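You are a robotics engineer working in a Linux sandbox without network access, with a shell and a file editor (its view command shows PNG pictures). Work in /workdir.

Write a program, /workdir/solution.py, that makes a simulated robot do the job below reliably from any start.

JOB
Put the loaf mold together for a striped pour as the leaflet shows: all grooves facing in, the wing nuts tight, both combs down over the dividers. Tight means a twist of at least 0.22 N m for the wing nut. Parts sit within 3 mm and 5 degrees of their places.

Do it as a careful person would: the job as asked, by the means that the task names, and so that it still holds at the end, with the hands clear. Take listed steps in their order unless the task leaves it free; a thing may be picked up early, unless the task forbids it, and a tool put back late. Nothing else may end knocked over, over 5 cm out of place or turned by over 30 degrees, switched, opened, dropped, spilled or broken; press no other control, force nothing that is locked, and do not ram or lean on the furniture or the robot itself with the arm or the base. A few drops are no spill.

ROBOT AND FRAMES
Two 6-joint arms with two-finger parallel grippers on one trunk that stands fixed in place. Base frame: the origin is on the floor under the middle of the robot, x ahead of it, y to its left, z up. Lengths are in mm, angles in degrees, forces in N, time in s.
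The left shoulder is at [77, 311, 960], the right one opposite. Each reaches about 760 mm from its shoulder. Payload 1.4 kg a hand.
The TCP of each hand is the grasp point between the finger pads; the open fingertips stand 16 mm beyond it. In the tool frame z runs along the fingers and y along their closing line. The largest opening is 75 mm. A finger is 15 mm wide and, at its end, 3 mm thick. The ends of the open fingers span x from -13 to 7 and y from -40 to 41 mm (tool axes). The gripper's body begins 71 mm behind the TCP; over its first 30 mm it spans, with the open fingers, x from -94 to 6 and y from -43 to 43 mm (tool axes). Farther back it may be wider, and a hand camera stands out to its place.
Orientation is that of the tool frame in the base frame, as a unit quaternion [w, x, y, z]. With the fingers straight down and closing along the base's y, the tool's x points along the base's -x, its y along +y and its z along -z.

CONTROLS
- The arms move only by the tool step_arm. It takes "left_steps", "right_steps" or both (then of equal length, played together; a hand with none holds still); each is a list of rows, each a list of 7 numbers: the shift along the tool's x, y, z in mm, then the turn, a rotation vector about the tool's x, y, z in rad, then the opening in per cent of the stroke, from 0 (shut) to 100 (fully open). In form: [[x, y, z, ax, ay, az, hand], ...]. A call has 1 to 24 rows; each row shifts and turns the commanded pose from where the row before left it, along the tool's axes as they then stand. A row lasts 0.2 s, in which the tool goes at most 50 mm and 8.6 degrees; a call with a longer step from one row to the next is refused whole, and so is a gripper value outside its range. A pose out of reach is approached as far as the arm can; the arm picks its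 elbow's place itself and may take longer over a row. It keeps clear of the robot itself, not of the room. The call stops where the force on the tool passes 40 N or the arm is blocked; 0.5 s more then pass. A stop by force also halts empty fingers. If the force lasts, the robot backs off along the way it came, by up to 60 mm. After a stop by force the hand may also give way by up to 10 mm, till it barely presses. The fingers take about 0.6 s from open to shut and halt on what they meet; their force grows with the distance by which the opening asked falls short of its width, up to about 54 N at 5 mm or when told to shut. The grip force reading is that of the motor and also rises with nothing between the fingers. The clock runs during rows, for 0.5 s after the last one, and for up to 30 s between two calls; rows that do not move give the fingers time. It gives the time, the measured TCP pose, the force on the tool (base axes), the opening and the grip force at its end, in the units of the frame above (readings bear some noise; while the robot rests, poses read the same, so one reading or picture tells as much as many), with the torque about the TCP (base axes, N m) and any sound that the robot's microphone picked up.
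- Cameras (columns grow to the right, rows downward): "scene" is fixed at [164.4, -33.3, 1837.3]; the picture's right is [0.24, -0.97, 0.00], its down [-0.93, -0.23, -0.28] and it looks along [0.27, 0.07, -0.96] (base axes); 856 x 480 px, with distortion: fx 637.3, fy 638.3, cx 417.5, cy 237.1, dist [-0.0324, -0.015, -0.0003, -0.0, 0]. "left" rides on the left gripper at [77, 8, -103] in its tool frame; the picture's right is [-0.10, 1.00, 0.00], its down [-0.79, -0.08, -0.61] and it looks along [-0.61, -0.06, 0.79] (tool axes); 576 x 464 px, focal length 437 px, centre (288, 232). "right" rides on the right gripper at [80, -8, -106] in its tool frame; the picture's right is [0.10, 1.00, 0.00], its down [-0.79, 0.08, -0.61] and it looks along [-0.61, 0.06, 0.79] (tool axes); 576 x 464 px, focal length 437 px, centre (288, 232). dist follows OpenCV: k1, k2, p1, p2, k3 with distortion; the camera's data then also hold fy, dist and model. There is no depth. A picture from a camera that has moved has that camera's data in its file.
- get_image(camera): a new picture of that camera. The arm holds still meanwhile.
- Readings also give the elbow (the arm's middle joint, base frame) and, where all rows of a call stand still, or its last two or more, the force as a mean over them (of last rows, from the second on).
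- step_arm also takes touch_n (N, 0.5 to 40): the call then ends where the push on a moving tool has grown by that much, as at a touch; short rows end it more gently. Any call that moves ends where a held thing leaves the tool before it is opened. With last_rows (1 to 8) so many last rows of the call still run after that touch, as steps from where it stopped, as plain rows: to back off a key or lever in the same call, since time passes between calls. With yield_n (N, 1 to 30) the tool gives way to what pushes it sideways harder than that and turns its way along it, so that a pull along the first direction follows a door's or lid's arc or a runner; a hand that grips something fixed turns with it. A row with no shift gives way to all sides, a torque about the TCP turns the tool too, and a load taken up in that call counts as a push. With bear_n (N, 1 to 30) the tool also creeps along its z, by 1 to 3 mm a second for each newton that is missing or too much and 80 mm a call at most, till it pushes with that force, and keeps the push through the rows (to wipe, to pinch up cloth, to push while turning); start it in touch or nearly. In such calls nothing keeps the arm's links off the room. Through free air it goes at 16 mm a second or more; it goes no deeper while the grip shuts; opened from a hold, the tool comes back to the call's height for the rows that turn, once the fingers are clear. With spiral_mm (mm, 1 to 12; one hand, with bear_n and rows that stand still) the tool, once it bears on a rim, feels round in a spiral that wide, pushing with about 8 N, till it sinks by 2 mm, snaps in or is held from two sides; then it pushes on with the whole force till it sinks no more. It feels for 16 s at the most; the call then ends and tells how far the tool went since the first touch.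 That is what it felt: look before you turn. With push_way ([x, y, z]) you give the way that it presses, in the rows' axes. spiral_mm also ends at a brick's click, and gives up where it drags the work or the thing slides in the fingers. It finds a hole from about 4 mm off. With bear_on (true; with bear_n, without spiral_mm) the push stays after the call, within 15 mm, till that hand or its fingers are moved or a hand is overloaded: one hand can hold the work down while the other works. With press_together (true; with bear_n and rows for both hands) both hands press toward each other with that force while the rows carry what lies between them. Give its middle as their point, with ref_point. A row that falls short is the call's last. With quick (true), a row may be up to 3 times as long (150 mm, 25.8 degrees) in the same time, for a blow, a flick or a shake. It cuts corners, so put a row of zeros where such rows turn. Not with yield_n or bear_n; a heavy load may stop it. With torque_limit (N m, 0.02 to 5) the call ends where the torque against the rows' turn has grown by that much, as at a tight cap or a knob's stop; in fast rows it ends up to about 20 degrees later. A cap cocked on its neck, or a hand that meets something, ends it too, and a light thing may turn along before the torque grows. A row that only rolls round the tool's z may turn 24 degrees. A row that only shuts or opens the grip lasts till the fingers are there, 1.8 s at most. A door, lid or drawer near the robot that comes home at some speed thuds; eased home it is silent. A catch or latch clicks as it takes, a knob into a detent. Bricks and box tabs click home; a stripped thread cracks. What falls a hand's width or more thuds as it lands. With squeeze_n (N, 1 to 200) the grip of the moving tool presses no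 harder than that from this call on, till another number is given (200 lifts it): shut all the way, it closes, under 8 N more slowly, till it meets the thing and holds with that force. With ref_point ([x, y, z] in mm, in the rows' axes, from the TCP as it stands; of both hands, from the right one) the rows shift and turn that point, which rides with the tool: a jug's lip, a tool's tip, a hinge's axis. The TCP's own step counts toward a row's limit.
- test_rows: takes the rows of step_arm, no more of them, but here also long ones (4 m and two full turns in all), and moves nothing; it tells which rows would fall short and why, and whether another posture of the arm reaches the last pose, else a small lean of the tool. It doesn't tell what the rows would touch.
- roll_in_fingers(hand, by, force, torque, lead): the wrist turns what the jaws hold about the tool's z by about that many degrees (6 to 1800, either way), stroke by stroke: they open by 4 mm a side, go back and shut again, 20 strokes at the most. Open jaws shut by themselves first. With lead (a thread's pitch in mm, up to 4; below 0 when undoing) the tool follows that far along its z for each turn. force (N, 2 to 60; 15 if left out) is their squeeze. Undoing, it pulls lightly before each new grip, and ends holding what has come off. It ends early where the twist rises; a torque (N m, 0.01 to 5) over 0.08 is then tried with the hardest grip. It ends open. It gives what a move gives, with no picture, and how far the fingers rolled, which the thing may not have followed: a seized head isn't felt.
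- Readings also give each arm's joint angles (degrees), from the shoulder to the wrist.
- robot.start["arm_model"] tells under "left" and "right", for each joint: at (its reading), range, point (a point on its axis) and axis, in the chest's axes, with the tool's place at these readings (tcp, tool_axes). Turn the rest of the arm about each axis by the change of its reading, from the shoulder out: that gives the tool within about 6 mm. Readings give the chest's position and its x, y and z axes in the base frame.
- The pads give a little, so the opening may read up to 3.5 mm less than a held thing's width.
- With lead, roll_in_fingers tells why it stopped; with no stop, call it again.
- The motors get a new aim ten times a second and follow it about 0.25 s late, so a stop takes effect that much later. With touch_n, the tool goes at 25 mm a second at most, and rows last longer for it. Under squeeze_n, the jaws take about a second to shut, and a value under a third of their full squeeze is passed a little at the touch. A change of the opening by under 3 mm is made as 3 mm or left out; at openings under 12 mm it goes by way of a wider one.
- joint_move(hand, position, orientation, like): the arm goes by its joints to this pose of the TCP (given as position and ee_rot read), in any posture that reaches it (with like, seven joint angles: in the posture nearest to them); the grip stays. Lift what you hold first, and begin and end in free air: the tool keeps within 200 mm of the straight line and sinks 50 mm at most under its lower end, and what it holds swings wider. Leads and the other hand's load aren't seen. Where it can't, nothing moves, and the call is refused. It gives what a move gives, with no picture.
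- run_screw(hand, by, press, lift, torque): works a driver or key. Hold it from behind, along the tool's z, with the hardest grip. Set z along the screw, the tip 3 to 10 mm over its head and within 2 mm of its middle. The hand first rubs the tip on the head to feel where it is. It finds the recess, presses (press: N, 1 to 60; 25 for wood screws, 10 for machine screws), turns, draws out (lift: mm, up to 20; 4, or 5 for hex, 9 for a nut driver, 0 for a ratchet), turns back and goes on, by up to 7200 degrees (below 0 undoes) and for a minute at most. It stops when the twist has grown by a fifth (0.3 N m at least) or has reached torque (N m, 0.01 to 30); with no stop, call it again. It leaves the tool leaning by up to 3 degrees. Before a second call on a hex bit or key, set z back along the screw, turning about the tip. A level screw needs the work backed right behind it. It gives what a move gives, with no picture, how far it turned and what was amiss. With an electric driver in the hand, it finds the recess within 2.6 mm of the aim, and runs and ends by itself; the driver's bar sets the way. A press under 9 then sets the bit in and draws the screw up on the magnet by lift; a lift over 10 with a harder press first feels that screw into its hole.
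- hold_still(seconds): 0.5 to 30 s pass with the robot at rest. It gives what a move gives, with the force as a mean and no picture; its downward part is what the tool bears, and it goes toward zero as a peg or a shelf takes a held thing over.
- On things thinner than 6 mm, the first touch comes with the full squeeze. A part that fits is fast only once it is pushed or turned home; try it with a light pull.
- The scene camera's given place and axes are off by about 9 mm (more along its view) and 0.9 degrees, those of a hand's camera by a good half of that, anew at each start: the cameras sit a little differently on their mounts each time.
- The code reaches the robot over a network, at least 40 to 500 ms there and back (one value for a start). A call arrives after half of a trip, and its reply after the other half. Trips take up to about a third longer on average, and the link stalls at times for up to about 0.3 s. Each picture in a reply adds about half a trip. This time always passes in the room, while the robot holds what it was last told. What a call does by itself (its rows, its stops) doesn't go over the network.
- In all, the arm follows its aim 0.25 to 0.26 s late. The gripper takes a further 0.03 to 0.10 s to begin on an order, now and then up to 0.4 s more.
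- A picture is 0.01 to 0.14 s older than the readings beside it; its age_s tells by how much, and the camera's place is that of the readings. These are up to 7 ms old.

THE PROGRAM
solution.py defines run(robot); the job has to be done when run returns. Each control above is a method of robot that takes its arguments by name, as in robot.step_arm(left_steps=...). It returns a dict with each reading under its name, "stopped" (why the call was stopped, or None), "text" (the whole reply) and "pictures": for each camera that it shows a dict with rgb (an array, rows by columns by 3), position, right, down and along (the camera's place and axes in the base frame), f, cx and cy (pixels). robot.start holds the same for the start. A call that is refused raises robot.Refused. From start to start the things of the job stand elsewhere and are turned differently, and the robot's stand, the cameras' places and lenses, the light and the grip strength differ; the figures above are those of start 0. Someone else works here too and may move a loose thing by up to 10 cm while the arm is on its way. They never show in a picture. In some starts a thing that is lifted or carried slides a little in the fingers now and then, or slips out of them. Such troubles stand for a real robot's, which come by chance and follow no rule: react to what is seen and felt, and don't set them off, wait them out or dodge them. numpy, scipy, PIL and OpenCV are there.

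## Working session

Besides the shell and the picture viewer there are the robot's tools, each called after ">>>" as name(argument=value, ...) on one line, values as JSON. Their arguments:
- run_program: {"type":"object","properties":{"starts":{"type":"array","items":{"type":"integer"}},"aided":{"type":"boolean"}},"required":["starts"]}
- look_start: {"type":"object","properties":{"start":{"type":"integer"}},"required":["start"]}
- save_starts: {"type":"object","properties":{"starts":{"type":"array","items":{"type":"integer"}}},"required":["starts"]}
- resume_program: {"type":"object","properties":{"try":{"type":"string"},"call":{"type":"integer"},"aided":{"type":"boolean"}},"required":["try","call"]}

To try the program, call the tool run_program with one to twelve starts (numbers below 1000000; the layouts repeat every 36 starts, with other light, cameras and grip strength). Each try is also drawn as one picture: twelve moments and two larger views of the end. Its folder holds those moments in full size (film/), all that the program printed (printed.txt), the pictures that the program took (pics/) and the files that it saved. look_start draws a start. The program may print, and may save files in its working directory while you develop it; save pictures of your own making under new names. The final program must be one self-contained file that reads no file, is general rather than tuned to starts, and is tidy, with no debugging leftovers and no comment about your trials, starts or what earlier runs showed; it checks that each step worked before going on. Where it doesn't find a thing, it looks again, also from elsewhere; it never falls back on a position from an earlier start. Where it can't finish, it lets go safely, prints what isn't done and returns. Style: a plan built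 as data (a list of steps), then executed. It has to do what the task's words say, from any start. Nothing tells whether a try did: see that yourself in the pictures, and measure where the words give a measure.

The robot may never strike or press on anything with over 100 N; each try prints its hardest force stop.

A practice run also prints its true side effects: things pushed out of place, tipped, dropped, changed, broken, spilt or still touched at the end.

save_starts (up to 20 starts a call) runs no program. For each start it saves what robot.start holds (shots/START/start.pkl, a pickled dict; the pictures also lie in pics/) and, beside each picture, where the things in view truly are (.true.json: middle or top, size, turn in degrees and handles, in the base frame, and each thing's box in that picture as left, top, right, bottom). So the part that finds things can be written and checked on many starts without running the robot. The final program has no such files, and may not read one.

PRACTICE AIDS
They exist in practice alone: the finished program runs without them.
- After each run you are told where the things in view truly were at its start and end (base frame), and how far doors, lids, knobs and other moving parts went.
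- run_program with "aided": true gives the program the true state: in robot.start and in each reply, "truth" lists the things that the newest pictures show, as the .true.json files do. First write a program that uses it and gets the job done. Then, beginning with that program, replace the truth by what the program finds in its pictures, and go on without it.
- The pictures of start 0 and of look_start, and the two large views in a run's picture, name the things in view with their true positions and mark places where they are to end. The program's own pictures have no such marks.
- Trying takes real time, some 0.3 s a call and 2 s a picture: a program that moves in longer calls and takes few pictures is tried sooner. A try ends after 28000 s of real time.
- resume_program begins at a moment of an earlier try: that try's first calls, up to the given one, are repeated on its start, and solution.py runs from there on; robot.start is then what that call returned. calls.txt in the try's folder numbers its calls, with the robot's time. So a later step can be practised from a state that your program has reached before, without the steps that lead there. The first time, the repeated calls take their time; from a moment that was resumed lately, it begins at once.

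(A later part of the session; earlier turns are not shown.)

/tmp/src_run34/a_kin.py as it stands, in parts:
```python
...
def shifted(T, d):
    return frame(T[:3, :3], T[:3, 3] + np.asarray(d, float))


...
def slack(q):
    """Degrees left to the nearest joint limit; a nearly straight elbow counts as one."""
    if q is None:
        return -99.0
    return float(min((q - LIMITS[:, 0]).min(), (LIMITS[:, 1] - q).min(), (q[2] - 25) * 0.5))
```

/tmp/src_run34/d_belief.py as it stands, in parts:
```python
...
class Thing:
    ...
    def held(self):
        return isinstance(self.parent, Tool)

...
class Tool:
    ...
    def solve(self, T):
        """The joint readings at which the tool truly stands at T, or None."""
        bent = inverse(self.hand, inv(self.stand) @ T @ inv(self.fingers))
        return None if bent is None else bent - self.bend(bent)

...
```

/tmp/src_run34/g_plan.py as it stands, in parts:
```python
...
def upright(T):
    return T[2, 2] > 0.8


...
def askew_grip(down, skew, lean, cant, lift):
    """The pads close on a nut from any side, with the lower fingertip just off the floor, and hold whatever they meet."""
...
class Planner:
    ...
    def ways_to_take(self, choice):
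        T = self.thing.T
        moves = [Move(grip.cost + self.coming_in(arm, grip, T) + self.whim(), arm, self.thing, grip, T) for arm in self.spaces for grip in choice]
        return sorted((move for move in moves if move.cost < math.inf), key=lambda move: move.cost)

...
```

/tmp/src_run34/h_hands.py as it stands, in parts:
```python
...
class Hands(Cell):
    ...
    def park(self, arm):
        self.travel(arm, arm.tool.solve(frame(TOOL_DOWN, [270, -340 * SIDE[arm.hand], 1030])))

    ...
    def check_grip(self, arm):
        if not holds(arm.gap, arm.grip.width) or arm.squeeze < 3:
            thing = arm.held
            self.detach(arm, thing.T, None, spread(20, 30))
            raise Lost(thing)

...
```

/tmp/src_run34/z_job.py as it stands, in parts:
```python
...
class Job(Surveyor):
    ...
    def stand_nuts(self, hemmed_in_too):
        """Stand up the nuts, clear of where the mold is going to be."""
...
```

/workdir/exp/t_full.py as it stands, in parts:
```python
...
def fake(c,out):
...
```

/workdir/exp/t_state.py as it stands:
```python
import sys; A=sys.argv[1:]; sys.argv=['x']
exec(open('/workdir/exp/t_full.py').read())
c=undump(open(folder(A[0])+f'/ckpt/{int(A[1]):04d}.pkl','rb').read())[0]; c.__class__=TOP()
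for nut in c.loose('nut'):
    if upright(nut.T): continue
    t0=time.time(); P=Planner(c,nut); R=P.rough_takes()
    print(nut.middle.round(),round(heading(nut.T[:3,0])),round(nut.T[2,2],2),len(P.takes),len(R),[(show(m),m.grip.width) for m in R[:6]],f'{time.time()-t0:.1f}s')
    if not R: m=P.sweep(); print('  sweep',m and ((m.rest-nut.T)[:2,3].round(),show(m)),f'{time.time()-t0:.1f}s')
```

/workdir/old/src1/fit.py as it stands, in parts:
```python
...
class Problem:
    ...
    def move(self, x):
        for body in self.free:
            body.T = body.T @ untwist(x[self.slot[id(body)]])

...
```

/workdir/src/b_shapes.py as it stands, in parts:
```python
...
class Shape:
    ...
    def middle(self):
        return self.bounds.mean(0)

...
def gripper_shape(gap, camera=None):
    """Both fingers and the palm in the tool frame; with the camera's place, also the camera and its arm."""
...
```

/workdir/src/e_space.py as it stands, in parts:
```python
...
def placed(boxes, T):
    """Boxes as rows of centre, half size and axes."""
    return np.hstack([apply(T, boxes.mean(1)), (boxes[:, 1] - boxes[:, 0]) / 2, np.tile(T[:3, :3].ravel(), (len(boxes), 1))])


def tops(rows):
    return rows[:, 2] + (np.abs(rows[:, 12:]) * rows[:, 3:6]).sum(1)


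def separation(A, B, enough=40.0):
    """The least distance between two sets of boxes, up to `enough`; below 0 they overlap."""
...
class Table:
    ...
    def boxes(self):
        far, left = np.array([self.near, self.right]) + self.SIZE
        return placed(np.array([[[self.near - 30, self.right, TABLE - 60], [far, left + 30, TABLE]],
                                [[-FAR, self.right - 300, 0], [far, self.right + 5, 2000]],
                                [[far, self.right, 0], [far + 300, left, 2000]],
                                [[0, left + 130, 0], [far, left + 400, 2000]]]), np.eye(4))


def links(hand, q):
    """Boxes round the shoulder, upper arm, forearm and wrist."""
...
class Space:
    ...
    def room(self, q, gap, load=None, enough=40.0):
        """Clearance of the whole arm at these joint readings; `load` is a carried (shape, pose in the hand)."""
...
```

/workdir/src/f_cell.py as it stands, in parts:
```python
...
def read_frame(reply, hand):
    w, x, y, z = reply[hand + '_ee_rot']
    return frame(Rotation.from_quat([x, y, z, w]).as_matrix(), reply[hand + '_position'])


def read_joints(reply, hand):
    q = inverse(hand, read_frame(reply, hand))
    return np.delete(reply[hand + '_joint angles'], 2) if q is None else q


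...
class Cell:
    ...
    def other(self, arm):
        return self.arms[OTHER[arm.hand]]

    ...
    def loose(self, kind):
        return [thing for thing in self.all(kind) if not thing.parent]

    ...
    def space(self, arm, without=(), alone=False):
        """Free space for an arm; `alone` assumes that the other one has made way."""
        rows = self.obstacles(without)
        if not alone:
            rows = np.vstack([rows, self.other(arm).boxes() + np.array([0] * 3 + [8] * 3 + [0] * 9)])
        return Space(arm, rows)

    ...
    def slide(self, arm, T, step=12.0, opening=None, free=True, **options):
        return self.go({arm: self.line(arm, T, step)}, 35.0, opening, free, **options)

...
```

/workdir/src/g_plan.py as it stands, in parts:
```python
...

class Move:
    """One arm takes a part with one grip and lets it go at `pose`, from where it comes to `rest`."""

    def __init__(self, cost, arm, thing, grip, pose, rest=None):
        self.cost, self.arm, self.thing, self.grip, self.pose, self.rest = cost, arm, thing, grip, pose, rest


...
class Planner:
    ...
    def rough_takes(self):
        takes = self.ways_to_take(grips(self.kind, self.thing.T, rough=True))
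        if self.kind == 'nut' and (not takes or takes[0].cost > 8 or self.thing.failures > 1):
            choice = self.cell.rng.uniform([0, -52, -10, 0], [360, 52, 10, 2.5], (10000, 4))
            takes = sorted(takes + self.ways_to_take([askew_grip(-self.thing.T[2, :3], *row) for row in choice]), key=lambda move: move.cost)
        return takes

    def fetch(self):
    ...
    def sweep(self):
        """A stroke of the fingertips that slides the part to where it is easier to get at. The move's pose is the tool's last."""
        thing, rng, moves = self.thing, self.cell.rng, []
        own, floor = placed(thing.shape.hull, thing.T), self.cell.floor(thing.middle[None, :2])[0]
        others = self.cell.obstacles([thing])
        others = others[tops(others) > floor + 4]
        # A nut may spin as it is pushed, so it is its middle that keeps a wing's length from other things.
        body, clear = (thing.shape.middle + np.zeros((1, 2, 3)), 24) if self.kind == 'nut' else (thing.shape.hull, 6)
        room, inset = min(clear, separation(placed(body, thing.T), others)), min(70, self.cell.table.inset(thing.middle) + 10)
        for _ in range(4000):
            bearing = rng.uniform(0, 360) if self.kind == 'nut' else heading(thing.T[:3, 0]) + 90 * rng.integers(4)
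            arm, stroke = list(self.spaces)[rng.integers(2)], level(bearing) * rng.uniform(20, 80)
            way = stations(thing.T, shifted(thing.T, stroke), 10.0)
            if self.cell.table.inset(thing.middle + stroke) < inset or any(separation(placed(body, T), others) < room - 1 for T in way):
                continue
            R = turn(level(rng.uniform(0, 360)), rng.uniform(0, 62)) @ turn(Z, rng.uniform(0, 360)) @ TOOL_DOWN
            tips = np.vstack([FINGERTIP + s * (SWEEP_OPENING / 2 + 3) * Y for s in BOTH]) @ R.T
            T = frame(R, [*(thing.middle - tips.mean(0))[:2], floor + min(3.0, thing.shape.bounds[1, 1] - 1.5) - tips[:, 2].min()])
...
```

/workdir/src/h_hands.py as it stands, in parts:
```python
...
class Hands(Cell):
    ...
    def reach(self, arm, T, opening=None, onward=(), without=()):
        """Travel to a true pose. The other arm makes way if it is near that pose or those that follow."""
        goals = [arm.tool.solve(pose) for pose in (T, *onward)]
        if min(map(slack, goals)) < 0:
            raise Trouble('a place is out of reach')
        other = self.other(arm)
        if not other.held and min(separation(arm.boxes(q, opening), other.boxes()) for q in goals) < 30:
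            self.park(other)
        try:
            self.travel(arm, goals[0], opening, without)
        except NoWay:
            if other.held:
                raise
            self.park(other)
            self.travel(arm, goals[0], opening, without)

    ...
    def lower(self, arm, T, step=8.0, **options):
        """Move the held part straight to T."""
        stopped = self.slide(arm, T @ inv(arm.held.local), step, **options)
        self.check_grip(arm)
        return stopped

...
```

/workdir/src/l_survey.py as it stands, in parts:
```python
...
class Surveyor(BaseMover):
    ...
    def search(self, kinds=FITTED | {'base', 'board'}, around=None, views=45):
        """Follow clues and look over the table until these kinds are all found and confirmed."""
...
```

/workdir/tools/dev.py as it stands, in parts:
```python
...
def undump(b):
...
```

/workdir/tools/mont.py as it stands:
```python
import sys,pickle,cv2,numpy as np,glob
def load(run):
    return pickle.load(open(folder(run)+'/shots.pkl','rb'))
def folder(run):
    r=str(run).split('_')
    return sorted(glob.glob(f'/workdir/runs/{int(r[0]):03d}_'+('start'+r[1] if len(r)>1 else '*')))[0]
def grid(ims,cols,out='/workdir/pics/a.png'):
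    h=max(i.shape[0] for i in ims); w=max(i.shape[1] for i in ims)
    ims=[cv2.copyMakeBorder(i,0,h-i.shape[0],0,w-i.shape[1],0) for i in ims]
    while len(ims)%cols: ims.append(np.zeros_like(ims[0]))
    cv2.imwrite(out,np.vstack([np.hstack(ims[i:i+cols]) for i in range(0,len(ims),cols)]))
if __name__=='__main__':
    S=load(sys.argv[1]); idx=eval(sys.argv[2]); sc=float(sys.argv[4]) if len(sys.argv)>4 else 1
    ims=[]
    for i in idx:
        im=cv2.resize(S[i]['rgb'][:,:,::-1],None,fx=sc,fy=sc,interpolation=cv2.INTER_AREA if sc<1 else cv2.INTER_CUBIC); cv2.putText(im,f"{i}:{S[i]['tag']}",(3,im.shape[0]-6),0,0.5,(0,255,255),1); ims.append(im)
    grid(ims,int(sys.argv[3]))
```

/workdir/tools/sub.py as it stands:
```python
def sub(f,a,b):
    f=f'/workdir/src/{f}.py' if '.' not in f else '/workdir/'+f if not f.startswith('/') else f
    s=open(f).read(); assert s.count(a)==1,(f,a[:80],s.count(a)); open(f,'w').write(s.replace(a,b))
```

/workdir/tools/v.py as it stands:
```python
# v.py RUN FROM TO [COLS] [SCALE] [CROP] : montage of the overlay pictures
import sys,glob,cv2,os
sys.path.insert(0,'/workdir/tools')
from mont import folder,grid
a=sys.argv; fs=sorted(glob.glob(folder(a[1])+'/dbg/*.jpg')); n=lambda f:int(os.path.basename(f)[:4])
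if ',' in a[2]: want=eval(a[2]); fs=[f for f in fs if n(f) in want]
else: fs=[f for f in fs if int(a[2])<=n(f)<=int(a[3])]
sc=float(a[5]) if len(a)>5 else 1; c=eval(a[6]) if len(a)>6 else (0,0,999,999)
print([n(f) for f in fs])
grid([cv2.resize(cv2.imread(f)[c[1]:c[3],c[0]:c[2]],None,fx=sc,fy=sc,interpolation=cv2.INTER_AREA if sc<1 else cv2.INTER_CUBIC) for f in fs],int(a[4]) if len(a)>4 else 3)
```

```bash
cd /workdir && sed -n '/^def slack/,/^$/p' src/a_kin.py; cat > /tmp/e.py <<'E'
exec(open('/workdir/tools/sub.py').read())
sub('g_plan','''            choice = self.cell.rng.uniform([0, -52, -10, 0], [360, 52, 10, 2.5], (10000, 4))
            takes = sorted(takes + self.ways_to_take([askew_grip(-self.thing.T[2, :3], *row) for row in choice]), key=lambda move: move.cost)
        return takes
''','''            takes = sorted(takes + self.ways_to_take(self.askew_grips()), key=lambda move: move.cost)
        return takes

    def askew_grips(self):
        """Breed grips on a nut, from random ones toward those that leave the most room."""
        rng, T, low, high = self.cell.rng, self.thing.T, np.array([0, -54, -12, 0]), np.array([360, 54, 12, 2.5])
        rows, ranked = rng.uniform(low, high, (2500, 4)), []
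        for size in (0.08, 0.06, 0.04, 0.03, 0.02, 0.01):
            for row in rows:
                grip = askew_grip(-T[2, :3], *row)
                ranked.append((max(leeway(space, grip.at(T), grip.opening) for space in self.spaces.values()) - grip.cost / 4, row, grip))
            ranked.sort(key=lambda entry: -entry[0])
            best = np.array([row for _, row, _ in ranked[:400]])
            best = best[np.sort(np.unique(best[:, :2] // [15, 10], axis=0, return_index=True)[1])][:15]
            rows = np.clip(np.repeat(best, 25, 0) + rng.normal(0, size, (25 * len(best), 4)) * [120, 100, 60, 6], low, high)
        return [grip for _, _, grip in ranked[:150]]
''')
sub('g_plan','''class Move:
''','''def leeway(space, T, opening):
    """By how much the tool, coming straight down to T, keeps or misses its tightest limit."""
    q, top = (space.arm.tool.solve(shifted(T, height * Z)) for height in (0, LIFT))
    spare = min(slack(q), slack(top)) - 4
    return spare - 50 if spare <= 0 else min(spare, space.room(q, opening, None, 12) - 3, space.room(top, opening, None, 12) - 6)


class Move:
''')
sub('g_plan',"""        room, inset = min(clear, separation(placed(body, thing.T), others)), min(70, self.cell.table.inset(thing.middle) + 10)
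""","""        room, inset = min(clear, separation(placed(body, thing.T), others)), self.cell.table.inset(thing.middle)
        inset = np.clip(30, min(70, inset - 3), inset + 10)
""")
E
python /tmp/e.py; python exp/t_state.py 34_128 976;python exp/t_state.py 34_128 287; python exp/t_state.py 34_144 1042; python exp/t_state.py 34_144 91
```

```text
def slack(q):
    """Degrees left to the nearest joint limit; a nearly straight elbow counts as one."""
    if q is None:
        return -99.0
    return float(min((q - LIMITS[:, 0]).min(), (LIMITS[:, 1] - q).min(), (q[2] - 25) * 0.5))
[ 213. -327.  747.] 2 -0.49 0 0 [] 4.2s
  sweep (array([-2., 34.]), 'r18(13)') 6.0s
[ 213. -326.  747.] 1 -0.46 0 0 [] 4.4s
  sweep (array([ -1., -21.]), 'r9(13)') 6.4s
[ 631. -182.  748.] 69 -0.01 0 29 [('r28(6)', 11.5), ('r36(6)', 11.5), ('r46(6)', 11.5), ('r41(6)', 11.5), ('r47(7)', 11.5), ('r35(7)', 11.5)] 0.1s
[ 312. -176.  748.] 73 -0.03 0 104 [('r14(3)', 11.5), ('r7(3)', 11.5), ('r21(3)', 11.5), ('r28(4)', 11.5), ('r7(4)', 11.5), ('r14(4)', 11.5)] 0.3s
[ 484. -349.  748.] 34 -0.02 10 49 [('r14(3)', 11.5), ('r21(3)', 11.5), ('r7(4)', 11.5), ('r28(4)', 11.5), ('r21(4)', 35.0), ('r35(4)', 11.5)] 0.2s
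[ 631. -182.  747.] 69 -0.02 0 0 [] 2.4s
  sweep None 5.6s
[ 309. -347.  748.] 76 -0.04 2 129 [('r0(3)', 11.5), ('r7(3)', 11.5), ('r0(3)', 11.5), ('r7(3)', 11.5), ('r7(3)', 11.5), ('r14(3)', 11.5)] 0.3s
```

```bash
cd /workdir && tools/m 34_133 415 665 | cut -c1-190 | grep -v "votes\|follow" | head -70; cat src/i_fitting.py
```

```text
[415] pressed [ 0.07 -1.98 4. -0.06 -0.25 -0.65] p[303.2 63.6 861.1] F[-0.7 0.6 0.5] gap 34.7 g 18.4 
[418] line up [ 0.37 -1.28 14.13 -0.43 -0.16 -0. ] 1.33
[420] line up [-0.11 -0.15 8.39 -0.11 -0.03 -0. ] 0.18
[422] line up [-0.12 -0.43 5.54 -0.22 0.04 0. ] 0.45
[426] pressed [ 3.15 -2.28 4.8 -0. -0.79 -0.78] p[306.1 62.9 861.7] F[-0.9 -1.6 -0.3] gap 34.7 g 18.5 
[429] line up [ 1.54 -0.79 11.55 -0.18 0.1 0. ] 1.73
[431] line up [ 1.98 0.3 9.09 0.1 0.04 -0. ] 2.01
[433] line up [ 1.22 -0.92 6.45 -0.1 0.21 0. ] 1.53
[435] line up [ 1.39 -0.6 6.43 -0.07 0.19 0. ] 1.52
[439] pressed [ 0.96 -0.22 8.25 0.53 0.11 -0.4 ] p[304.7 65.3 865.1] F[-0.8 -1.1 0.1] gap 34.7 g 18.1 
[442] line up [ 1.26 -0.46 15.68 -0.26 0.34 0. ] 1.34
[444] line up [ 1.24 -0.39 10.97 -0.26 0.43 0. ] 1.3
[446] line up [ 1.49 -0.24 6.3 0.09 0.07 -0. ] 1.51
[448] line up [-0.02 -0.2 5.99 0.09 0.09 -0. ] 0.2
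[452] pressed [ 0.88 1.25 11.06 0.8 0.25 0.24] p[304.8 66.6 868. ] F[-0.1 -1. 0.6] gap 34.7 g 18.0 
[452] TROUBLE a nut does not take on its thread
[452] RECOVER a nut does not take on its thread []
[455] START wing nut 1
[462] line up [-0.18 0.13 9.29 0.08 -0.15 0. ] 0.22
[464] line up [-0.38 2.04 7.89 0.6 0.04 -0. ] 2.07
[466] line up [-0.74 1.09 5.85 0.49 0.09 -0. ] 1.32
[468] line up [-0.34 -0.21 4.92 0.09 -0.05 0. ] 0.4
[471] pressed [-0.05 0.24 4.99 0.42 -0.35 -0.01] p[303.5 65.7 861.9] F[-0.7 0.3 -0.7] gap 34.7 g 18.1 
[474] line up [-1. 0.49 11.64 0.02 0.31 -0. ] 1.11
[476] line up [ 0.16 -0.25 7.68 0.01 -0.07 0. ] 0.3
[478] line up [ 0.37 0.44 6.42 -0.05 -0.09 -0. ] 0.57
[480] line up [ 0.42 0.54 5.32 0.07 -0.15 0. ] 0.68
[484] pressed [ 3.42 -1.32 5.24 0.31 -0.39 -0.17] p[306.5 63.7 861.9] F[-1.1 -1.9 0.1] gap 34.7 g 17.6 
[487] line up [ 3.18 -1.67 11.03 -0.41 -0.03 -0. ] 3.59
[489] line up [ 1.84 0.37 10.32 -0.01 0.14 0. ] 1.88
[491] line up [ 0.77 -1.43 4.17 -0.1 0.15 0. ] 1.62
[493] line up [ 1.27 1.17 6.25 0.16 -0.27 0. ] 1.73
[497] pressed [ 1.91 1.59 9.4 0.98 -0.69 0.05] p[305.5 66.7 866. ] F[-1.2 -1.1 -0.6] gap 34.7 g 18.1 
[500] line up [ 0.68 -0.59 16.03 -0.18 -0.14 -0. ] 0.9
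[502] line up [ 1.56 1.74 13.24 0.11 -0.17 0. ] 2.34
[504] line up [ 1.18 1.26 9.99 0.18 -0.22 0. ] 1.73
[506] line up [ 1.15 1.33 9.8 0.18 -0.21 0. ] 1.76
[510] pressed [ 3.97 -0.6 8.49 -0.55 -0.33 0.18] p[307.3 64.5 865.3] F[ 0. -0.8 0.1] gap 34.7 g 18.5 
[510] TROUBLE a nut does not take on its thread
[510] RECOVER a nut does not take on its thread []
[513] PUT nut [ 346.71 -487.22 740. ]
[517] down [ 0.71 0.5 0.72 0.09 -0.07 -0.17] p[ 342.9 -488.7 759.7] F[ 0.9 -0.6 -0.5] gap 34.7 g 17.6 
[521] TAKE nut right [ 286.02 -391.46 757.75] lean 12 [-0.01 -0.01 -1. ] 35.0
[528] at grip [ 0.23 -0.44 0.28 0.09 -0.13 0.01]
[530] shut p[ 285.2 -392.4 767.5] F[ 0. 0.4 -0.2] gap 34.3 g 17.9 
[531] lifted p[ 285.4 -392.7 812.9] F[-0.4 -0.2 -0.6] gap 34.3 g 18.5 
[532] in hand [-0.17 -0.72 0.35 -0. 1.93 -4.8 ]
[532] START wing nut 1
[539] line up [ 3.6 -3.36 15.61 -1.02 -1.09 -0.01] 4.93
[541] line up [ 3.39 -3.35 15.59 -1.07 -1.09 -0.01] 4.77
[543] line up [ 4.17 -1.34 16.19 -0.72 -1.19 -0.01] 4.38
[545] line up [ 3.99 -1.5 15.54 -0.86 -1.23 -0.01] 4.26
[548] pressed [ 4.36 -3.3 14.3 -1.58 -2.16 -2.62] p[307.3 66.2 871.9] F[-1.3 -0.2 0.4] gap 34.3 g 18.7 
[551] line up [ 2.71 -2.63 20.82 -1.6 -1.28 -0.02] 3.78
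[553] line up [ 3.27 0.33 13.28 0.03 -0.69 0. ] 3.29
[555] line up [ 1.81 0.45 9.66 0.01 -0.31 0. ] 1.87
[557] line up [ 1.76 0.34 9.57 0.04 -0.3 0. ] 1.8
[561] pressed [ 4.07 -1.52 9.09 0.15 -0.75 -2.72] p[307.7 67.4 866.6] F[-1.1 -0.3 0.2] gap 34.3 g 17.8 
[564] line up [ 4.17 0.12 16.15 0.01 -0.54 0. ] 4.17
[566] line up [ 0.87 -3.03 8.81 -0.49 0.19 0. ] 3.15
[568] line up [ 0.84 -3.1 9.05 -0.54 0.25 0. ] 3.21
[570] line up [ 0.79 -3. 9. -0.58 0.31 0. ] 3.1
[574] pressed [-0.66 -3.6 9.57 0.14 1.19 -1.93] p[303.2 66.1 867.3] F[0.5 0. 0. ] gap 34.3 g 18.0 
[577] line up [ 2.12 -2.32 17.99 -0.27 0.37 0. ] 3.15
[579] line up [ 0.1 -1.24 15.34 -0.34 0.22 0. ] 1.24
[581] line up [ 0.07 -1.31 15.25 -0.4 0.25 0. ] 1.31
[583] line up [ 0.01 -1.33 15.11 -0.42 0.29 0. ] 1.33
[587] pressed [ 0.94 -1.54 16.67 -0.28 0.25 -1.97] p[304.9 68.1 874.3] F[-0.3 -1.2 -1.2] gap 34.3 g 17.6 
[587] TROUBLE a nut does not take on its thread
[587] RECOVER a nut does not take on its thread []


# ---------------------------------------------------------------- fitting the parts

def ends(shape, share=0.85):
    return np.array([share * shape.bounds[0, 0] * X, share * shape.bounds[1, 0] * X])


class Fitter(Hands):
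    """Puts parts into their seats."""

    def goal(self, seat, pose):
        """Where a part has to come down, given how the parts that guide it truly stand."""
        guides = self.seated(seat.guide)
        if guides:
            def offset(point, guide):
                return (apply(guide.local @ inv(guide.nominal), point) - point) * [1, 1, 0]

            points = apply(pose, ends(SHAPES[seat.kind])) * [1, 1, 0] + WALL_TOP * Z
            a, b = (offset(p, min(guides, key=lambda guide: np.linalg.norm(guide.nominal[:3, 3] - p))) for p in points)
            shift, length = (a + b) / 2, pose[:3, 0]
            if seat.kind == 'comb':
                shift += length * (np.mean([offset(points.mean(0), divider) for divider in self.seated('divider')], 0) - shift) @ length
            pose = shifted(pose @ frame(rot(Z * ((b - a) @ pose[:3, 1]) / np.linalg.norm(points[1] - points[0]))), shift)
        return self.base.T @ pose

    def misfit(self, thing, goal):
        """The largest sideways miss of a part's lower ends, and their heights above the goal."""
        points = ends(thing.shape)
        d = apply(inv(goal) @ thing.T, points) - points
        return float(np.linalg.norm(d[:, :2], axis=1).max()), d[:, 2]

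    def look_at_work(self, arm, both=True, thing=None):
        self.belief.loosen(self.base, self.base.play(0.15, 0.05))
        eyes, thing = (self.other(arm), arm) if both and self.watched else (arm,), thing or arm.held
        return any([thing in self.expect(eye, self.base, thing) for eye in eyes])

    def line_up(self, arm, goal, height, tolerance):
        """Hold the part just above its goal and correct what the cameras show to be off."""
        for attempt in range(4):
            self.lower(arm, shifted(goal(), height * Z), 6.0)
            self.look_at_work(arm, attempt == 0)
            miss, heights = self.misfit(arm.held, goal())
            note('   line up', dT(goal(), arm.held.T), round(miss, 2))
            if miss < tolerance and abs(heights.mean() - height) < 2:
                break

    def stir(self, arm, T, radius, sink=0.0):
        """Lead the held part round T in a widening spiral, and back."""
        hand = T @ inv(arm.held.local)
        offsets = [radius * (k + 5) / 25 * level(50 * k) - sink * k / 20 * Z for k in range(21)] + [-sink * Z]
        waypoints = [arm.tool.solve(shifted(hand, d)) for d in offsets]
        if min(map(slack, waypoints)) < 0:
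            raise Trouble('a seat is out of reach')
        self.go({arm: waypoints}, free=False)
        self.check_grip(arm)

    def engage(self, arm, goal, height, above=3.0):
        """Get the part's lower edge past this height."""
        for attempt in range(6):
            self.line_up(arm, goal, height + above, 0.6)
            self.lower(arm, shifted(goal(), (height - 5) * Z), 2.0, free=False)
            for radius in (2.5 + 0.4 * attempt, 4.0 + 0.6 * attempt, None):
                self.look_at_work(arm, False)
                heights = self.misfit(arm.held, goal())[1]
                note('   engage', dT(goal(), arm.held.T), heights - height, feel(self, arm))
                if heights.max() < height - 2.0:
                    return
                if radius:
                    self.stir(arm, shifted(goal(), (height - 4) * Z), radius, 2.0)
            self.belief.loosen(arm.held, arm.held.play(0.5, 1))
        raise Trouble(f'a {arm.held.kind} does not go in')

    def bring(self, move, seat, goal):
        """Hold the part over its seat, with the other hand's camera watching."""
        arm, thing = move.arm, move.thing
        self.carry(arm, shifted(goal, (seat.entry + 15) * Z), [goal])
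        keep_clear = [arm.boxes(arm.tool.solve(goal @ move.grip.local), move.grip.opening)]
        points = apply(shifted(goal, seat.entry * Z), ends(thing.shape))
        self.watched = self.watch(self.other(arm), [thing, *(self.seated(seat.guide) or [self.base])], points, keep_clear)
        self.belief.loosen(self.base, self.base.play(0.5, 0.2))
        mold = [self.base, *self.seated('wall'), *self.seated('plate')]
        seen = [part for eye in ((self.other(arm), arm) if self.watched else (arm,)) for part in self.expect(eye, self.base, thing, also=mold)]
        if not any(part in seen for part in mold):
            raise Lost(self.base)

    def insert(self, move, seat):
        arm = move.arm
        note('INSERT', seat.name)

        def goal():
            return self.goal(seat, move.pose)

        self.bring(move, seat, goal())
        self.engage(arm, goal, seat.entry)
        self.sink(arm, goal)
        self.leave_in(arm, seat, move.pose)

    def leave_in(self, arm, seat, pose):
        thing = arm.held
        self.centre(arm, lambda: self.base.T @ pose @ frame(None, 0.5 * Y * (seat.kind == 'wall')))
        self.let_go(arm, thing.T, None, np.eye(6))
        self.settle_in(thing, seat, pose)
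        self.look_at_work(arm, True, thing)
        note('   seated', dT(thing.nominal, thing.local))

    def settle_in(self, thing, seat, pose):
        """The part rests in this seat, somewhere within its play."""
        off = np.clip((inv(self.base.T @ pose) @ thing.T)[:2, 3], -2, 2)
        self.belief.put(thing, pose @ frame(None, [*(0.7 * off), 0]), self.base, spread([0.8, 0.8, 0.5], [0.5, 0.3, 0.5]))
        thing.seat, thing.nominal = seat, pose

    def sink(self, arm, goal):
        """Push the engaged part down to its seat. Where it catches, lift it clear and ease it past."""
        depth = 2 + 25 * arm.tool.load
        for attempt in range(9):
            self.lower(arm, shifted(goal(), -depth * Z), 4.0, free=False, touch_n=7 + attempt)
            self.look_at_work(arm, attempt > 0)
            heights = self.misfit(arm.held, goal())[1]
            note('   sunk', dT(goal(), arm.held.T), heights, feel(self, arm))
            if heights.mean() < 2.0 + 0.1 * attempt:
                return
            if heights.max() > 6:
                self.belief.loosen(arm.held, arm.held.play(1, 3))
                self.look_at_work(arm, False)
                self.engage(arm, goal, self.misfit(arm.held, goal())[1].max(), 6.0)
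            else:
                depth += 4
                self.stir(arm, shifted(goal(), -3 * Z), 2.5 + 0.6 * attempt, 3.0)
        raise Trouble(f'a {arm.held.kind} does not go down')

    def centre(self, arm, goal):
        """Shift the part on its seat to the middle of its play."""
        push = np.zeros(3)
        for _ in range(4):
            off = (arm.held.middle - apply(goal(), arm.held.shape.middle)) * [1, 1, 0]
            note('   centre', off)
            if np.linalg.norm(off) < 0.8:
                break
            push = 0.6 * push - 0.7 * off
            self.lower(arm, shifted(goal(), push - 0.5 * Z), 2.0, free=False)
            self.look_at_work(arm, False)
```

```bash
cd /workdir && awk '/^#54[0-6] /,/^$/' runs/034_start133/replies.txt | head -24 | cut -c1-420; python tools/v.py 34_133 533 545 3 0.7
```

```text
#540 step_arm {'right_steps': 3}
t: 839.1
left_position: [321.3, 216.6, 917.1]
left_ee_rot: [0.024, 0.494, 0.778, -0.387]
left_force: [0.9, -0.1, 0.0]
left_wrist_torque: [-0.01, -0.02, 0.02]
left_finger_gap: 75.1
left_grasp_force: 0.1
left_joint angles: [2.0, 25.4, 0.0, 96.8, 82.6, 50.4, -71.9]
left_elbow: [193.0, 294.9, 1199.0]
right_position: [309.8, 67.7, 876.1]
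right_ee_rot: [0.075, -0.698, 0.71, 0.056]
right_force: [-0.1, 0.2, -1.2]
right_wrist_torque: [0.03, 0.02, 0.0]
right_finger_gap: 34.3
right_grasp_force: 18.2
right_joint angles: [57.2, 40.4, 0.0, 72.5, 57.2, 85.7, -31.5]
right_elbow: [164.1, -139.0, 1161.0]
right hand out of reach, approached as far as the arm can: row 2 (row 2: the arm would meet the other arm; short by 4.0 mm and 0.0 degrees)
right joints allow a turn about the tool's z of: [150.0, -80.0]
chest position: [0.0, 0.1, 960.0]
chest axes: [[1.0, 0.0, 0.0], [0.0, 1.0, 0.0], [0.0, 0.0, 1.0]]
stops so far: 1
#542 step_arm {'right_steps': 3}
[534, 535, 536, 538, 539, 541, 543, 545]
```

View /workdir/pics/a.png

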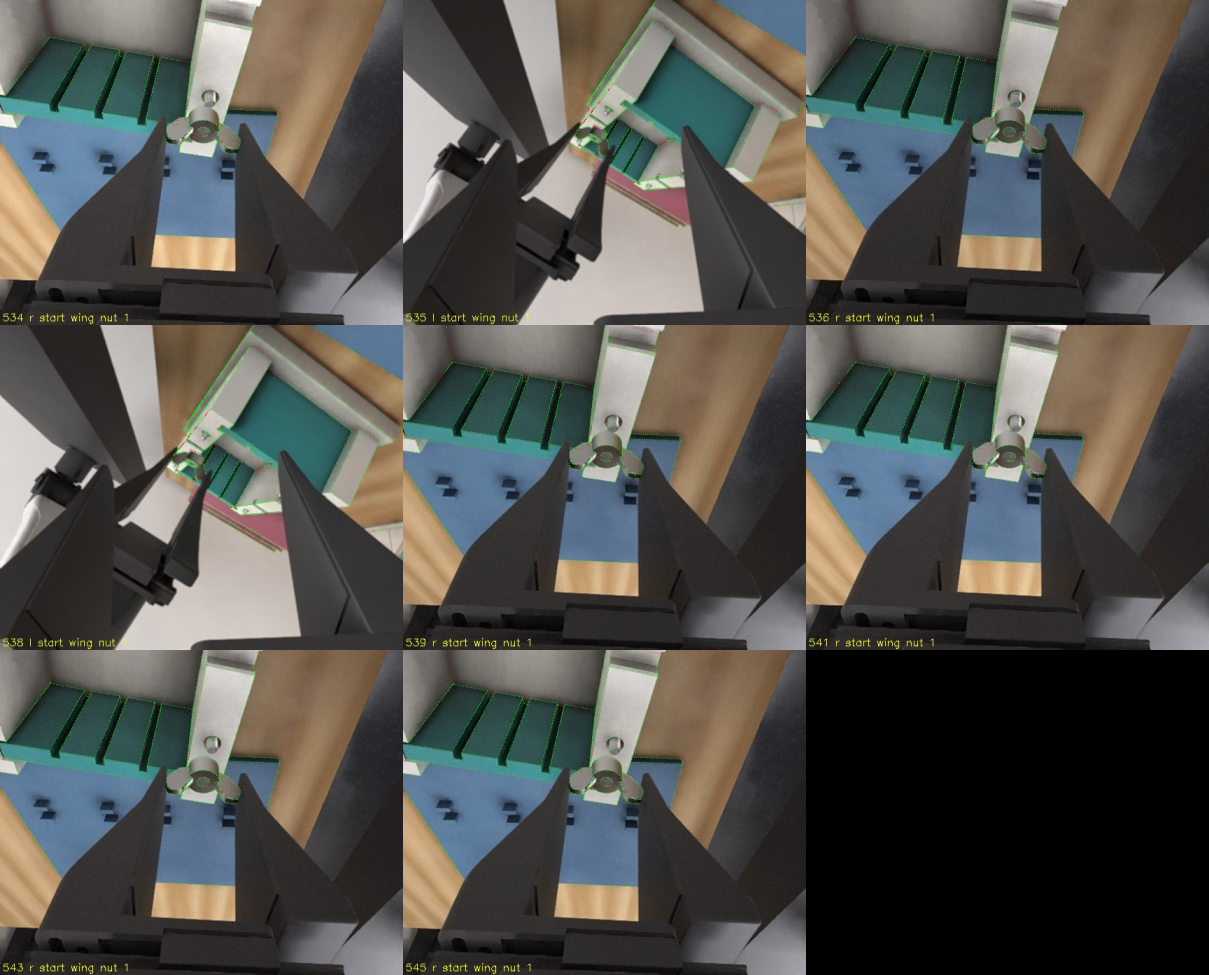

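```bash
cd /workdir && cat > exp/t_meet.py <<'E'
import sys; A=sys.argv[1:]; sys.argv=['x']
exec(open('/workdir/exp/t_full.py').read())
import glob,collections
def parse(b):
    r={}
    for h in SIDE:
        for k in ('position','ee_rot','joint angles','finger_gap'):
            m=re.search(h+'_'+k+r': (.*)',b)
            if not m: return None
            r[h+'_'+k]=eval(m[1])
    return r
names=['shoulder','upper','fore','wrist']+['fing']*18+['palm','motor','cam','camarm']
allr=[]
for f in sorted(glob.glob('/workdir/runs/03[24]_start*/replies.txt')):
    cnt=collections.Counter(); rows=[]
    for b in open(f).read().split('\n#')[1:]:
        m=re.search(r'would meet ([^;)]*); short by ([\d.]+)',b); r=parse(b)
        if not r: continue
        if m: cnt[m[1]]+=1
        B={h:np.vstack([links(h,read_joints(r,h)),placed(gripper_shape(round(r[h+'_finger_gap']),np.array([80.,0,-106])).hull,read_frame(r,h))]) for h in SIDE}
        s=separation(B['left'],B['right'],90)
        if m and 'other' in m[1]:
            d=min((separation(B['left'][i:i+1],B['right'][j:j+1],90),names[i],names[j]) for i in range(26) for j in range(26))
            rows.append(f'{b.split()[0]}:{d[0]:.0f}{d[1]}/{d[2]}({m[2]})')
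        allr.append((s,bool(m and 'other' in m[1])))
    print(f.split('/')[-2],dict(cnt),rows[:3],rows[-2:] if len(rows)>4 else '')
a=np.array(allr)
for lo in range(0,90,8): k=(a[:,0]>=lo)&(a[:,0]<lo+8); print(lo,k.sum(),a[k,1].sum())
E
timeout 560 python exp/t_meet.py 2>&1 | cut -c1-330
```

```text
032_start120 {} [] 
032_start121 {} [] 
032_start122 {} [] 
032_start123 {} [] 
032_start124 {} [] 
032_start125 {} [] 
032_start126 {} [] 
032_start127 {} [] 
032_start128 {} [] 
032_start129 {} [] 
032_start130 {'the other arm': 8} ['659:37fing/wrist(3.0)', '715:34fing/wrist(0.0)', '773:33fing/wrist(2.0)'] ['783:31fing/wrist(0.0)', '787:32fing/wrist(0.0)']
032_start131 {} [] 
034_start125 {"the robot's body": 1} [] 
034_start128 {} [] 
034_start132 {} [] 
034_start133 {'the other arm': 40} ['404:35fing/wrist(3.0)', '407:35fing/wrist(4.0)', '409:35fing/wrist(3.0)'] ['791:37fing/palm(5.0)', '793:38fing/palm(5.0)']
034_start134 {} [] 
034_start135 {'the other arm': 1} ['634:34palm/wrist(13.0)'] 
034_start136 {} [] 
034_start138 {"the robot's body": 1} [] 
034_start140 {} [] 
034_start141 {} [] 
034_start142 {} [] 
034_start144 {} [] 
0 8 0.0
8 41 0.0
16 64 0.0
24 288 11.0
32 886 38.0
40 1044 0.0
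48 802 0.0
56 796 0.0
64 362 0.0
72 276 0.0
80 149 0.0
88 16327 0.0
```

```bash
cd /workdir && cat > /tmp/e.py <<'E'
exec(open('/workdir/tools/sub.py').read())
sub('e_space','''def tops(rows):''','''def grown(rows, margin):
    return rows + np.repeat([0, margin, 0], [3, 3, 9])


def tops(rows):''')
sub('f_cell',"self.other(arm).boxes() + np.array([0] * 3 + [8] * 3 + [0] * 9)","grown(self.other(arm).boxes(), 8)")
sub('i_fitting',"keep_clear = [arm.boxes(arm.tool.solve(goal @ move.grip.local), move.grip.opening)]","keep_clear = [grown(arm.boxes(arm.tool.solve(goal @ move.grip.local), move.grip.opening), 18)]")
sub('h_hands',"other.boxes()) for q in goals) < 30:","other.boxes()) for q in goals) < 42:")
sub('h_hands','''        """Move the held part straight to T."""
        stopped = self.slide(arm, T @ inv(arm.held.local), step, **options)
        self.check_grip(arm)
''','''        """Move the held part straight to T. A watching hand that turns out to be in the way leaves."""
        stopped = self.slide(arm, T @ inv(arm.held.local), step, **options)
        self.check_grip(arm)
        if 'meet the other arm' in self.reply['text'] and not self.other(arm).held:
            self.watched = False
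            self.park(self.other(arm))
''')
E
python /tmp/e.py; cat > exp/t_from.py <<'E'
import sys; A=sys.argv[1:]; sys.argv=['x']
exec(open('/workdir/exp/t_full.py').read())
for seed in range(int(A[2])):
    c=undump(open(folder(A[0])+f'/ckpt/{int(A[1]):04d}.pkl','rb').read())[0]; c.__class__=TOP(); c.rng=np.random.default_rng(seed); out=[]; fake(c,out); t0=time.time()
    c.stand_nuts(True); print(' '.join(out),[n.middle.round() for n in c.loose('nut') if not upright(n.T)],f'{time.time()-t0:.0f}s',flush=True)
E
python exp/t_from.py 34_128 287 2 & python exp/t_from.py 34_144 230 2; wait
```

```text
DRAWd[-74.   0.] nr35(22)~> nr32(15)> [] 13s
DRAWd[-74.   0.] nr33(21)~> nl24(14)> [] 11s
DRAWd[74. -1.] SWEEP[ 213. -326.][ -2. -38.]r33(13) DRAWd[74. -1.] nr28(17)> nr16(14)> [] 24s
DRAWd[74. -1.] DRAWd[74. -1.] DRAWd[74. -1.] nr28(17)> nr20(14)> [] 28s
```

```bash
cd /workdir && tools/m 34_136 1200 1500 | grep -v "follow\|examine\|cover" | cut -c1-130 | awk '!/votes/ || NR<40' | head -90; python tools/v.py 34_136 1212 1240 4 0.55
```

```text
[1206] at grip [ 1.78 0.33 -0.11 0.03 -0.02 0.1 ]
[1207] shut p[ 483.6 -244.3 824.6] F[-0.2 0.3 1.6] gap 2.2 g 53.2 
[1208] lifted p[ 482.9 -245.5 878.4] F[ 0.1 -0.5 -0.2] gap 2.2 g 52.6 
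[1209] in hand [-0.54 0. 1.31 0.17 -0.98 -0.25]
[1209] INSERT divider 2
[1210] TROUBLE lost sight of a divider
[1210] RECOVER lost sight of a divider ['divider']
[1225] found divider [ 430.88 -216.48 787.53] 1 1.0 0.82 114 1
[1227] dropped divider [ 425.4 -216.09 799.3 ]
[1229] found divider [ 436.26 -197.16 798.88] 2 0.99 0.83 129 53
[1232] dropped divider [ 436.29 -197.12 798.89]
[1232] found divider [347.82 -15.45 815.82] -79 1.0 0.98 43 4
[1235] dropped divider [354.77 -12.95 803.8 ]
[1271] found divider [ 435.61 -198.37 796.63] 0 1.0 0.82 143 13
[1274] dropped divider [ 435.57 -198.41 796.71]
[1278] found divider [335.97 -16.49 820.52] -78 1.0 0.81 82 1
[1280] dropped divider [335.96 -16.49 820.5 ]
[1300] found divider [ 430.35 -196.81 795.89] 2 1.0 0.84 92 22
[1302] dropped divider [ 430.38 -201.76 789.24]
[1314] TROUBLE cannot find every divider
[1314] RECOVER cannot find every divider []
[1335] found divider [ 436.97 -197.48 797.11] 1 1.0 0.81 96 10
[1338] dropped divider [ 437.07 -201. 794.26]
[1415] found divider [316.06 -23.08 857.15] -78 1.0 0.87 101 3
[1417] dropped divider [316.07 -23.09 857.16]
[1417] found divider [343.1 -13.88 828.24] -78 1.0 0.87 115 4
[1419] TAKE divider right [ 490.34 -204.99 791.01] lean 46 [-0. -0. -1.] 3.0
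[1426] at grip [-1.75 0.04 -0.55 0.12 -0.43 -0.1 ]
[1427] shut p[ 490.3 -206.2 832.6] F[ 0.8 -1.2 1.3] gap 6.2 g 53.0 
[1429] TROUBLE missed the grip on a divider
[1429] RECOVER missed the grip on a divider []
[1445] dropped divider [346.93 -11.76 818.1 ]
[1462] dropped divider [ 494.19 -202.88 791.21]
[1462] found divider [ 538.49 -240.38 785.59] 176 1.0 0.86 77 2
[1465] dropped board [ 466.48 -302.36 744.02]
[1471] dropped divider [ 539.5 -240.05 786.53]
[1476] found board [ 466.9 -302.06 744.05] 0 1.0 0.97 109 7
[1478] dropped board [ 466.89 -302.07 744.05]
[1478] found divider [ 427.59 -201.94 788.67] 1 1.0 0.84 142 6
[1478] found board [ 464.52 -297.49 743.38] 0 1.0 0.81 155 50
[1480] dropped divider [ 427.49 -201.54 789.73]
[1480] dropped board [ 464.89 -297.23 743.56]
[1482] found board [ 467.07 -301.54 744.04] 0 1.0 0.9 117 22
[1484] found divider [ 494.22 -202.73 791.89] 180 1.0 0.86 133 10
[1491] dropped divider [ 493.96 -203.06 791.52]
[1491] found divider [ 422.91 -210.15 794.14] 178 0.99 0.85 176 55
[1493] dropped divider [ 423. -210.19 794.08]
[1495] found divider [ 496.12 -199.25 788.55] -1 1.0 0.98 137 5
[1495] found divider [ 430.42 -204.07 788.05] 179 1.0 0.94 104 15
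[1500] TAKE divider right [ 429.81 -205.69 790.09] lean 13 [-0. -0. -1.] 3.0
[1218, 1220, 1222, 1225, 1227, 1229, 1232, 1235, 1237, 1240]
```

View /workdir/pics/a.png

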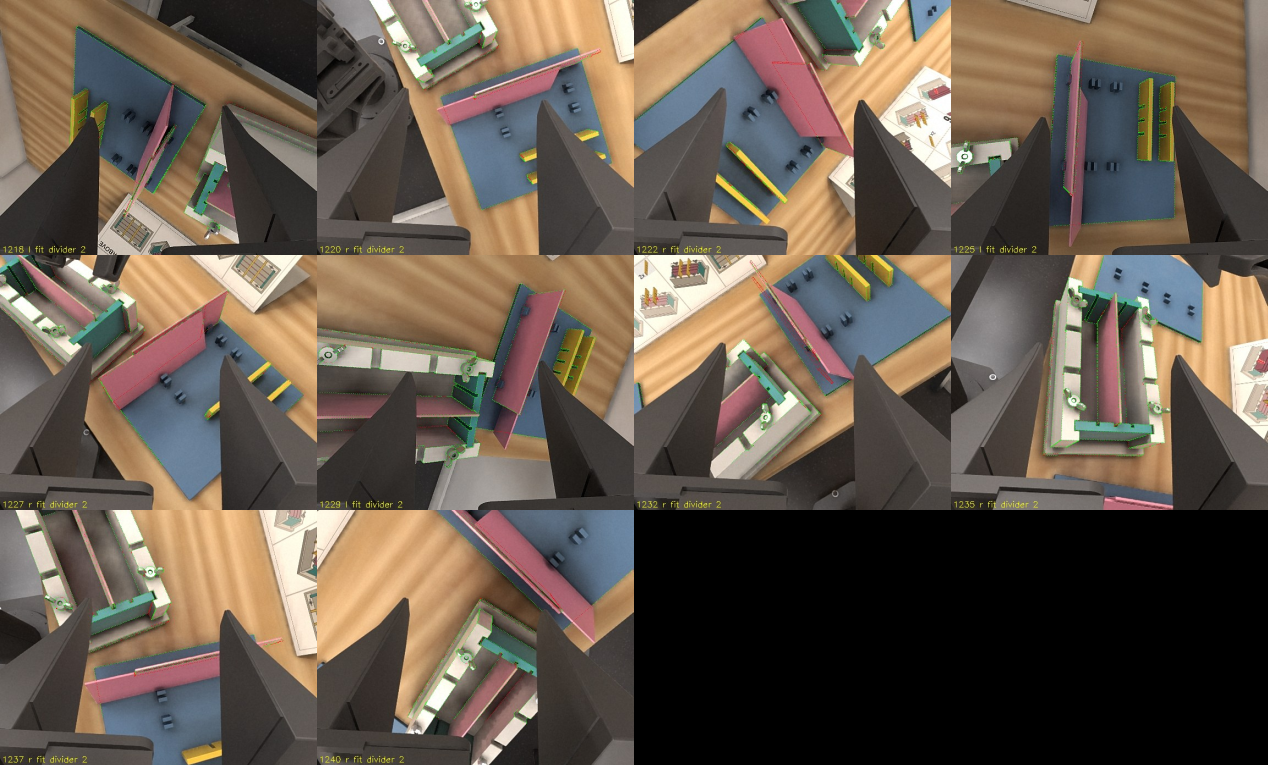

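```bash
cd /workdir && tools/m 34_136 1500 1900 | grep -v "follow\|examine\|cover\|votes\|RECOVER\|at grip" | cut -c1-110 | head -40; ls runs/034_start136/ckpt | tail -3; cat exp/j1.py
```

```text
[1500] TAKE divider right [ 429.81 -205.69 790.09] lean 13 [-0. -0. -1.] 3.0
[1509] shut p[ 425.3 -205.6 824.6] F[ 0.4 -1.3 -0.7] gap 7.2 g 52.7 
[1511] TROUBLE missed the grip on a divider
[1516] TAKE divider right [ 493.36 -202.35 793.81] lean 13 [-0. -0. -1.] 3.0
[1524] shut p[ 487.5 -204.2 827.6] F[-0.1 -1. 1. ] gap 6.2 g 53.0 
[1526] TROUBLE missed the grip on a divider
[1531] TAKE divider right [ 429.44 -201.31 789.77] lean 21 [-0. -0. -1.] 3.0
[1539] shut p[ 423.8 -203. 823.9] F[-0.7 -2.1 2.9] gap 6.6 g 52.4 
[1541] TROUBLE missed the grip on a divider
[1545] TAKE divider right [ 429.06 -201.22 789.7 ] lean 5 [-0. -0. -1.] 3.0
[1553] shut p[ 422.7 -202.2 824.2] F[ 0.1 -0.8 -0.9] gap 7.4 g 52.8 
[1555] TROUBLE missed the grip on a divider
[1559] TAKE divider right [ 493.39 -201.07 792.37] lean 17 [-0. -0. -1.] 3.0
[1567] shut p[ 488. -202.9 828.5] F[ 0. -0.9 1.6] gap 6.1 g 52.9 
[1569] TROUBLE missed the grip on a divider
[1574] TAKE divider right [ 427.38 -200.78 789.49] lean 36 [-0. -0. -1.] 3.0
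[1582] shut p[ 423.4 -198.9 824. ] F[-0.5 -0.6 -0.9] gap 7.2 g 53.2 
[1584] TROUBLE missed the grip on a divider
[1588] TAKE divider right [ 427.27 -199.74 789.34] lean 9 [-0. -0. -1.] 3.0
[1596] shut p[ 422.6 -196. 823.3] F[-0.6 -0.5 0.3] gap 7.5 g 53.3 
[1598] TROUBLE missed the grip on a divider
[1598] STOPPED fit divider 2 missed the grip on a divider
1039.pkl
1162.pkl
1199.pkl
FROM=None; STOP=None
def run(robot):
    t0=time.process_time()
    if FROM: job,first=restore(robot,*FROM)
    else: job=Job(Spy(robot)); CELL[:]=[job]; first=0
    for index,(name,action,*arguments) in list(enumerate(PLAN))[first or 0:STOP]:
        TAG[0]=name; ckpt(job,index); note('STEP',index,name,'cpu',round(time.process_time()-t0))
        trouble=job.attempt(action,*arguments)
        if index==0: note('REPORT',report(job,start_no()))
        if trouble:
            print('STOPPED at',name,trouble); note('STOPPED',name,trouble); return
    note('DONE')
```

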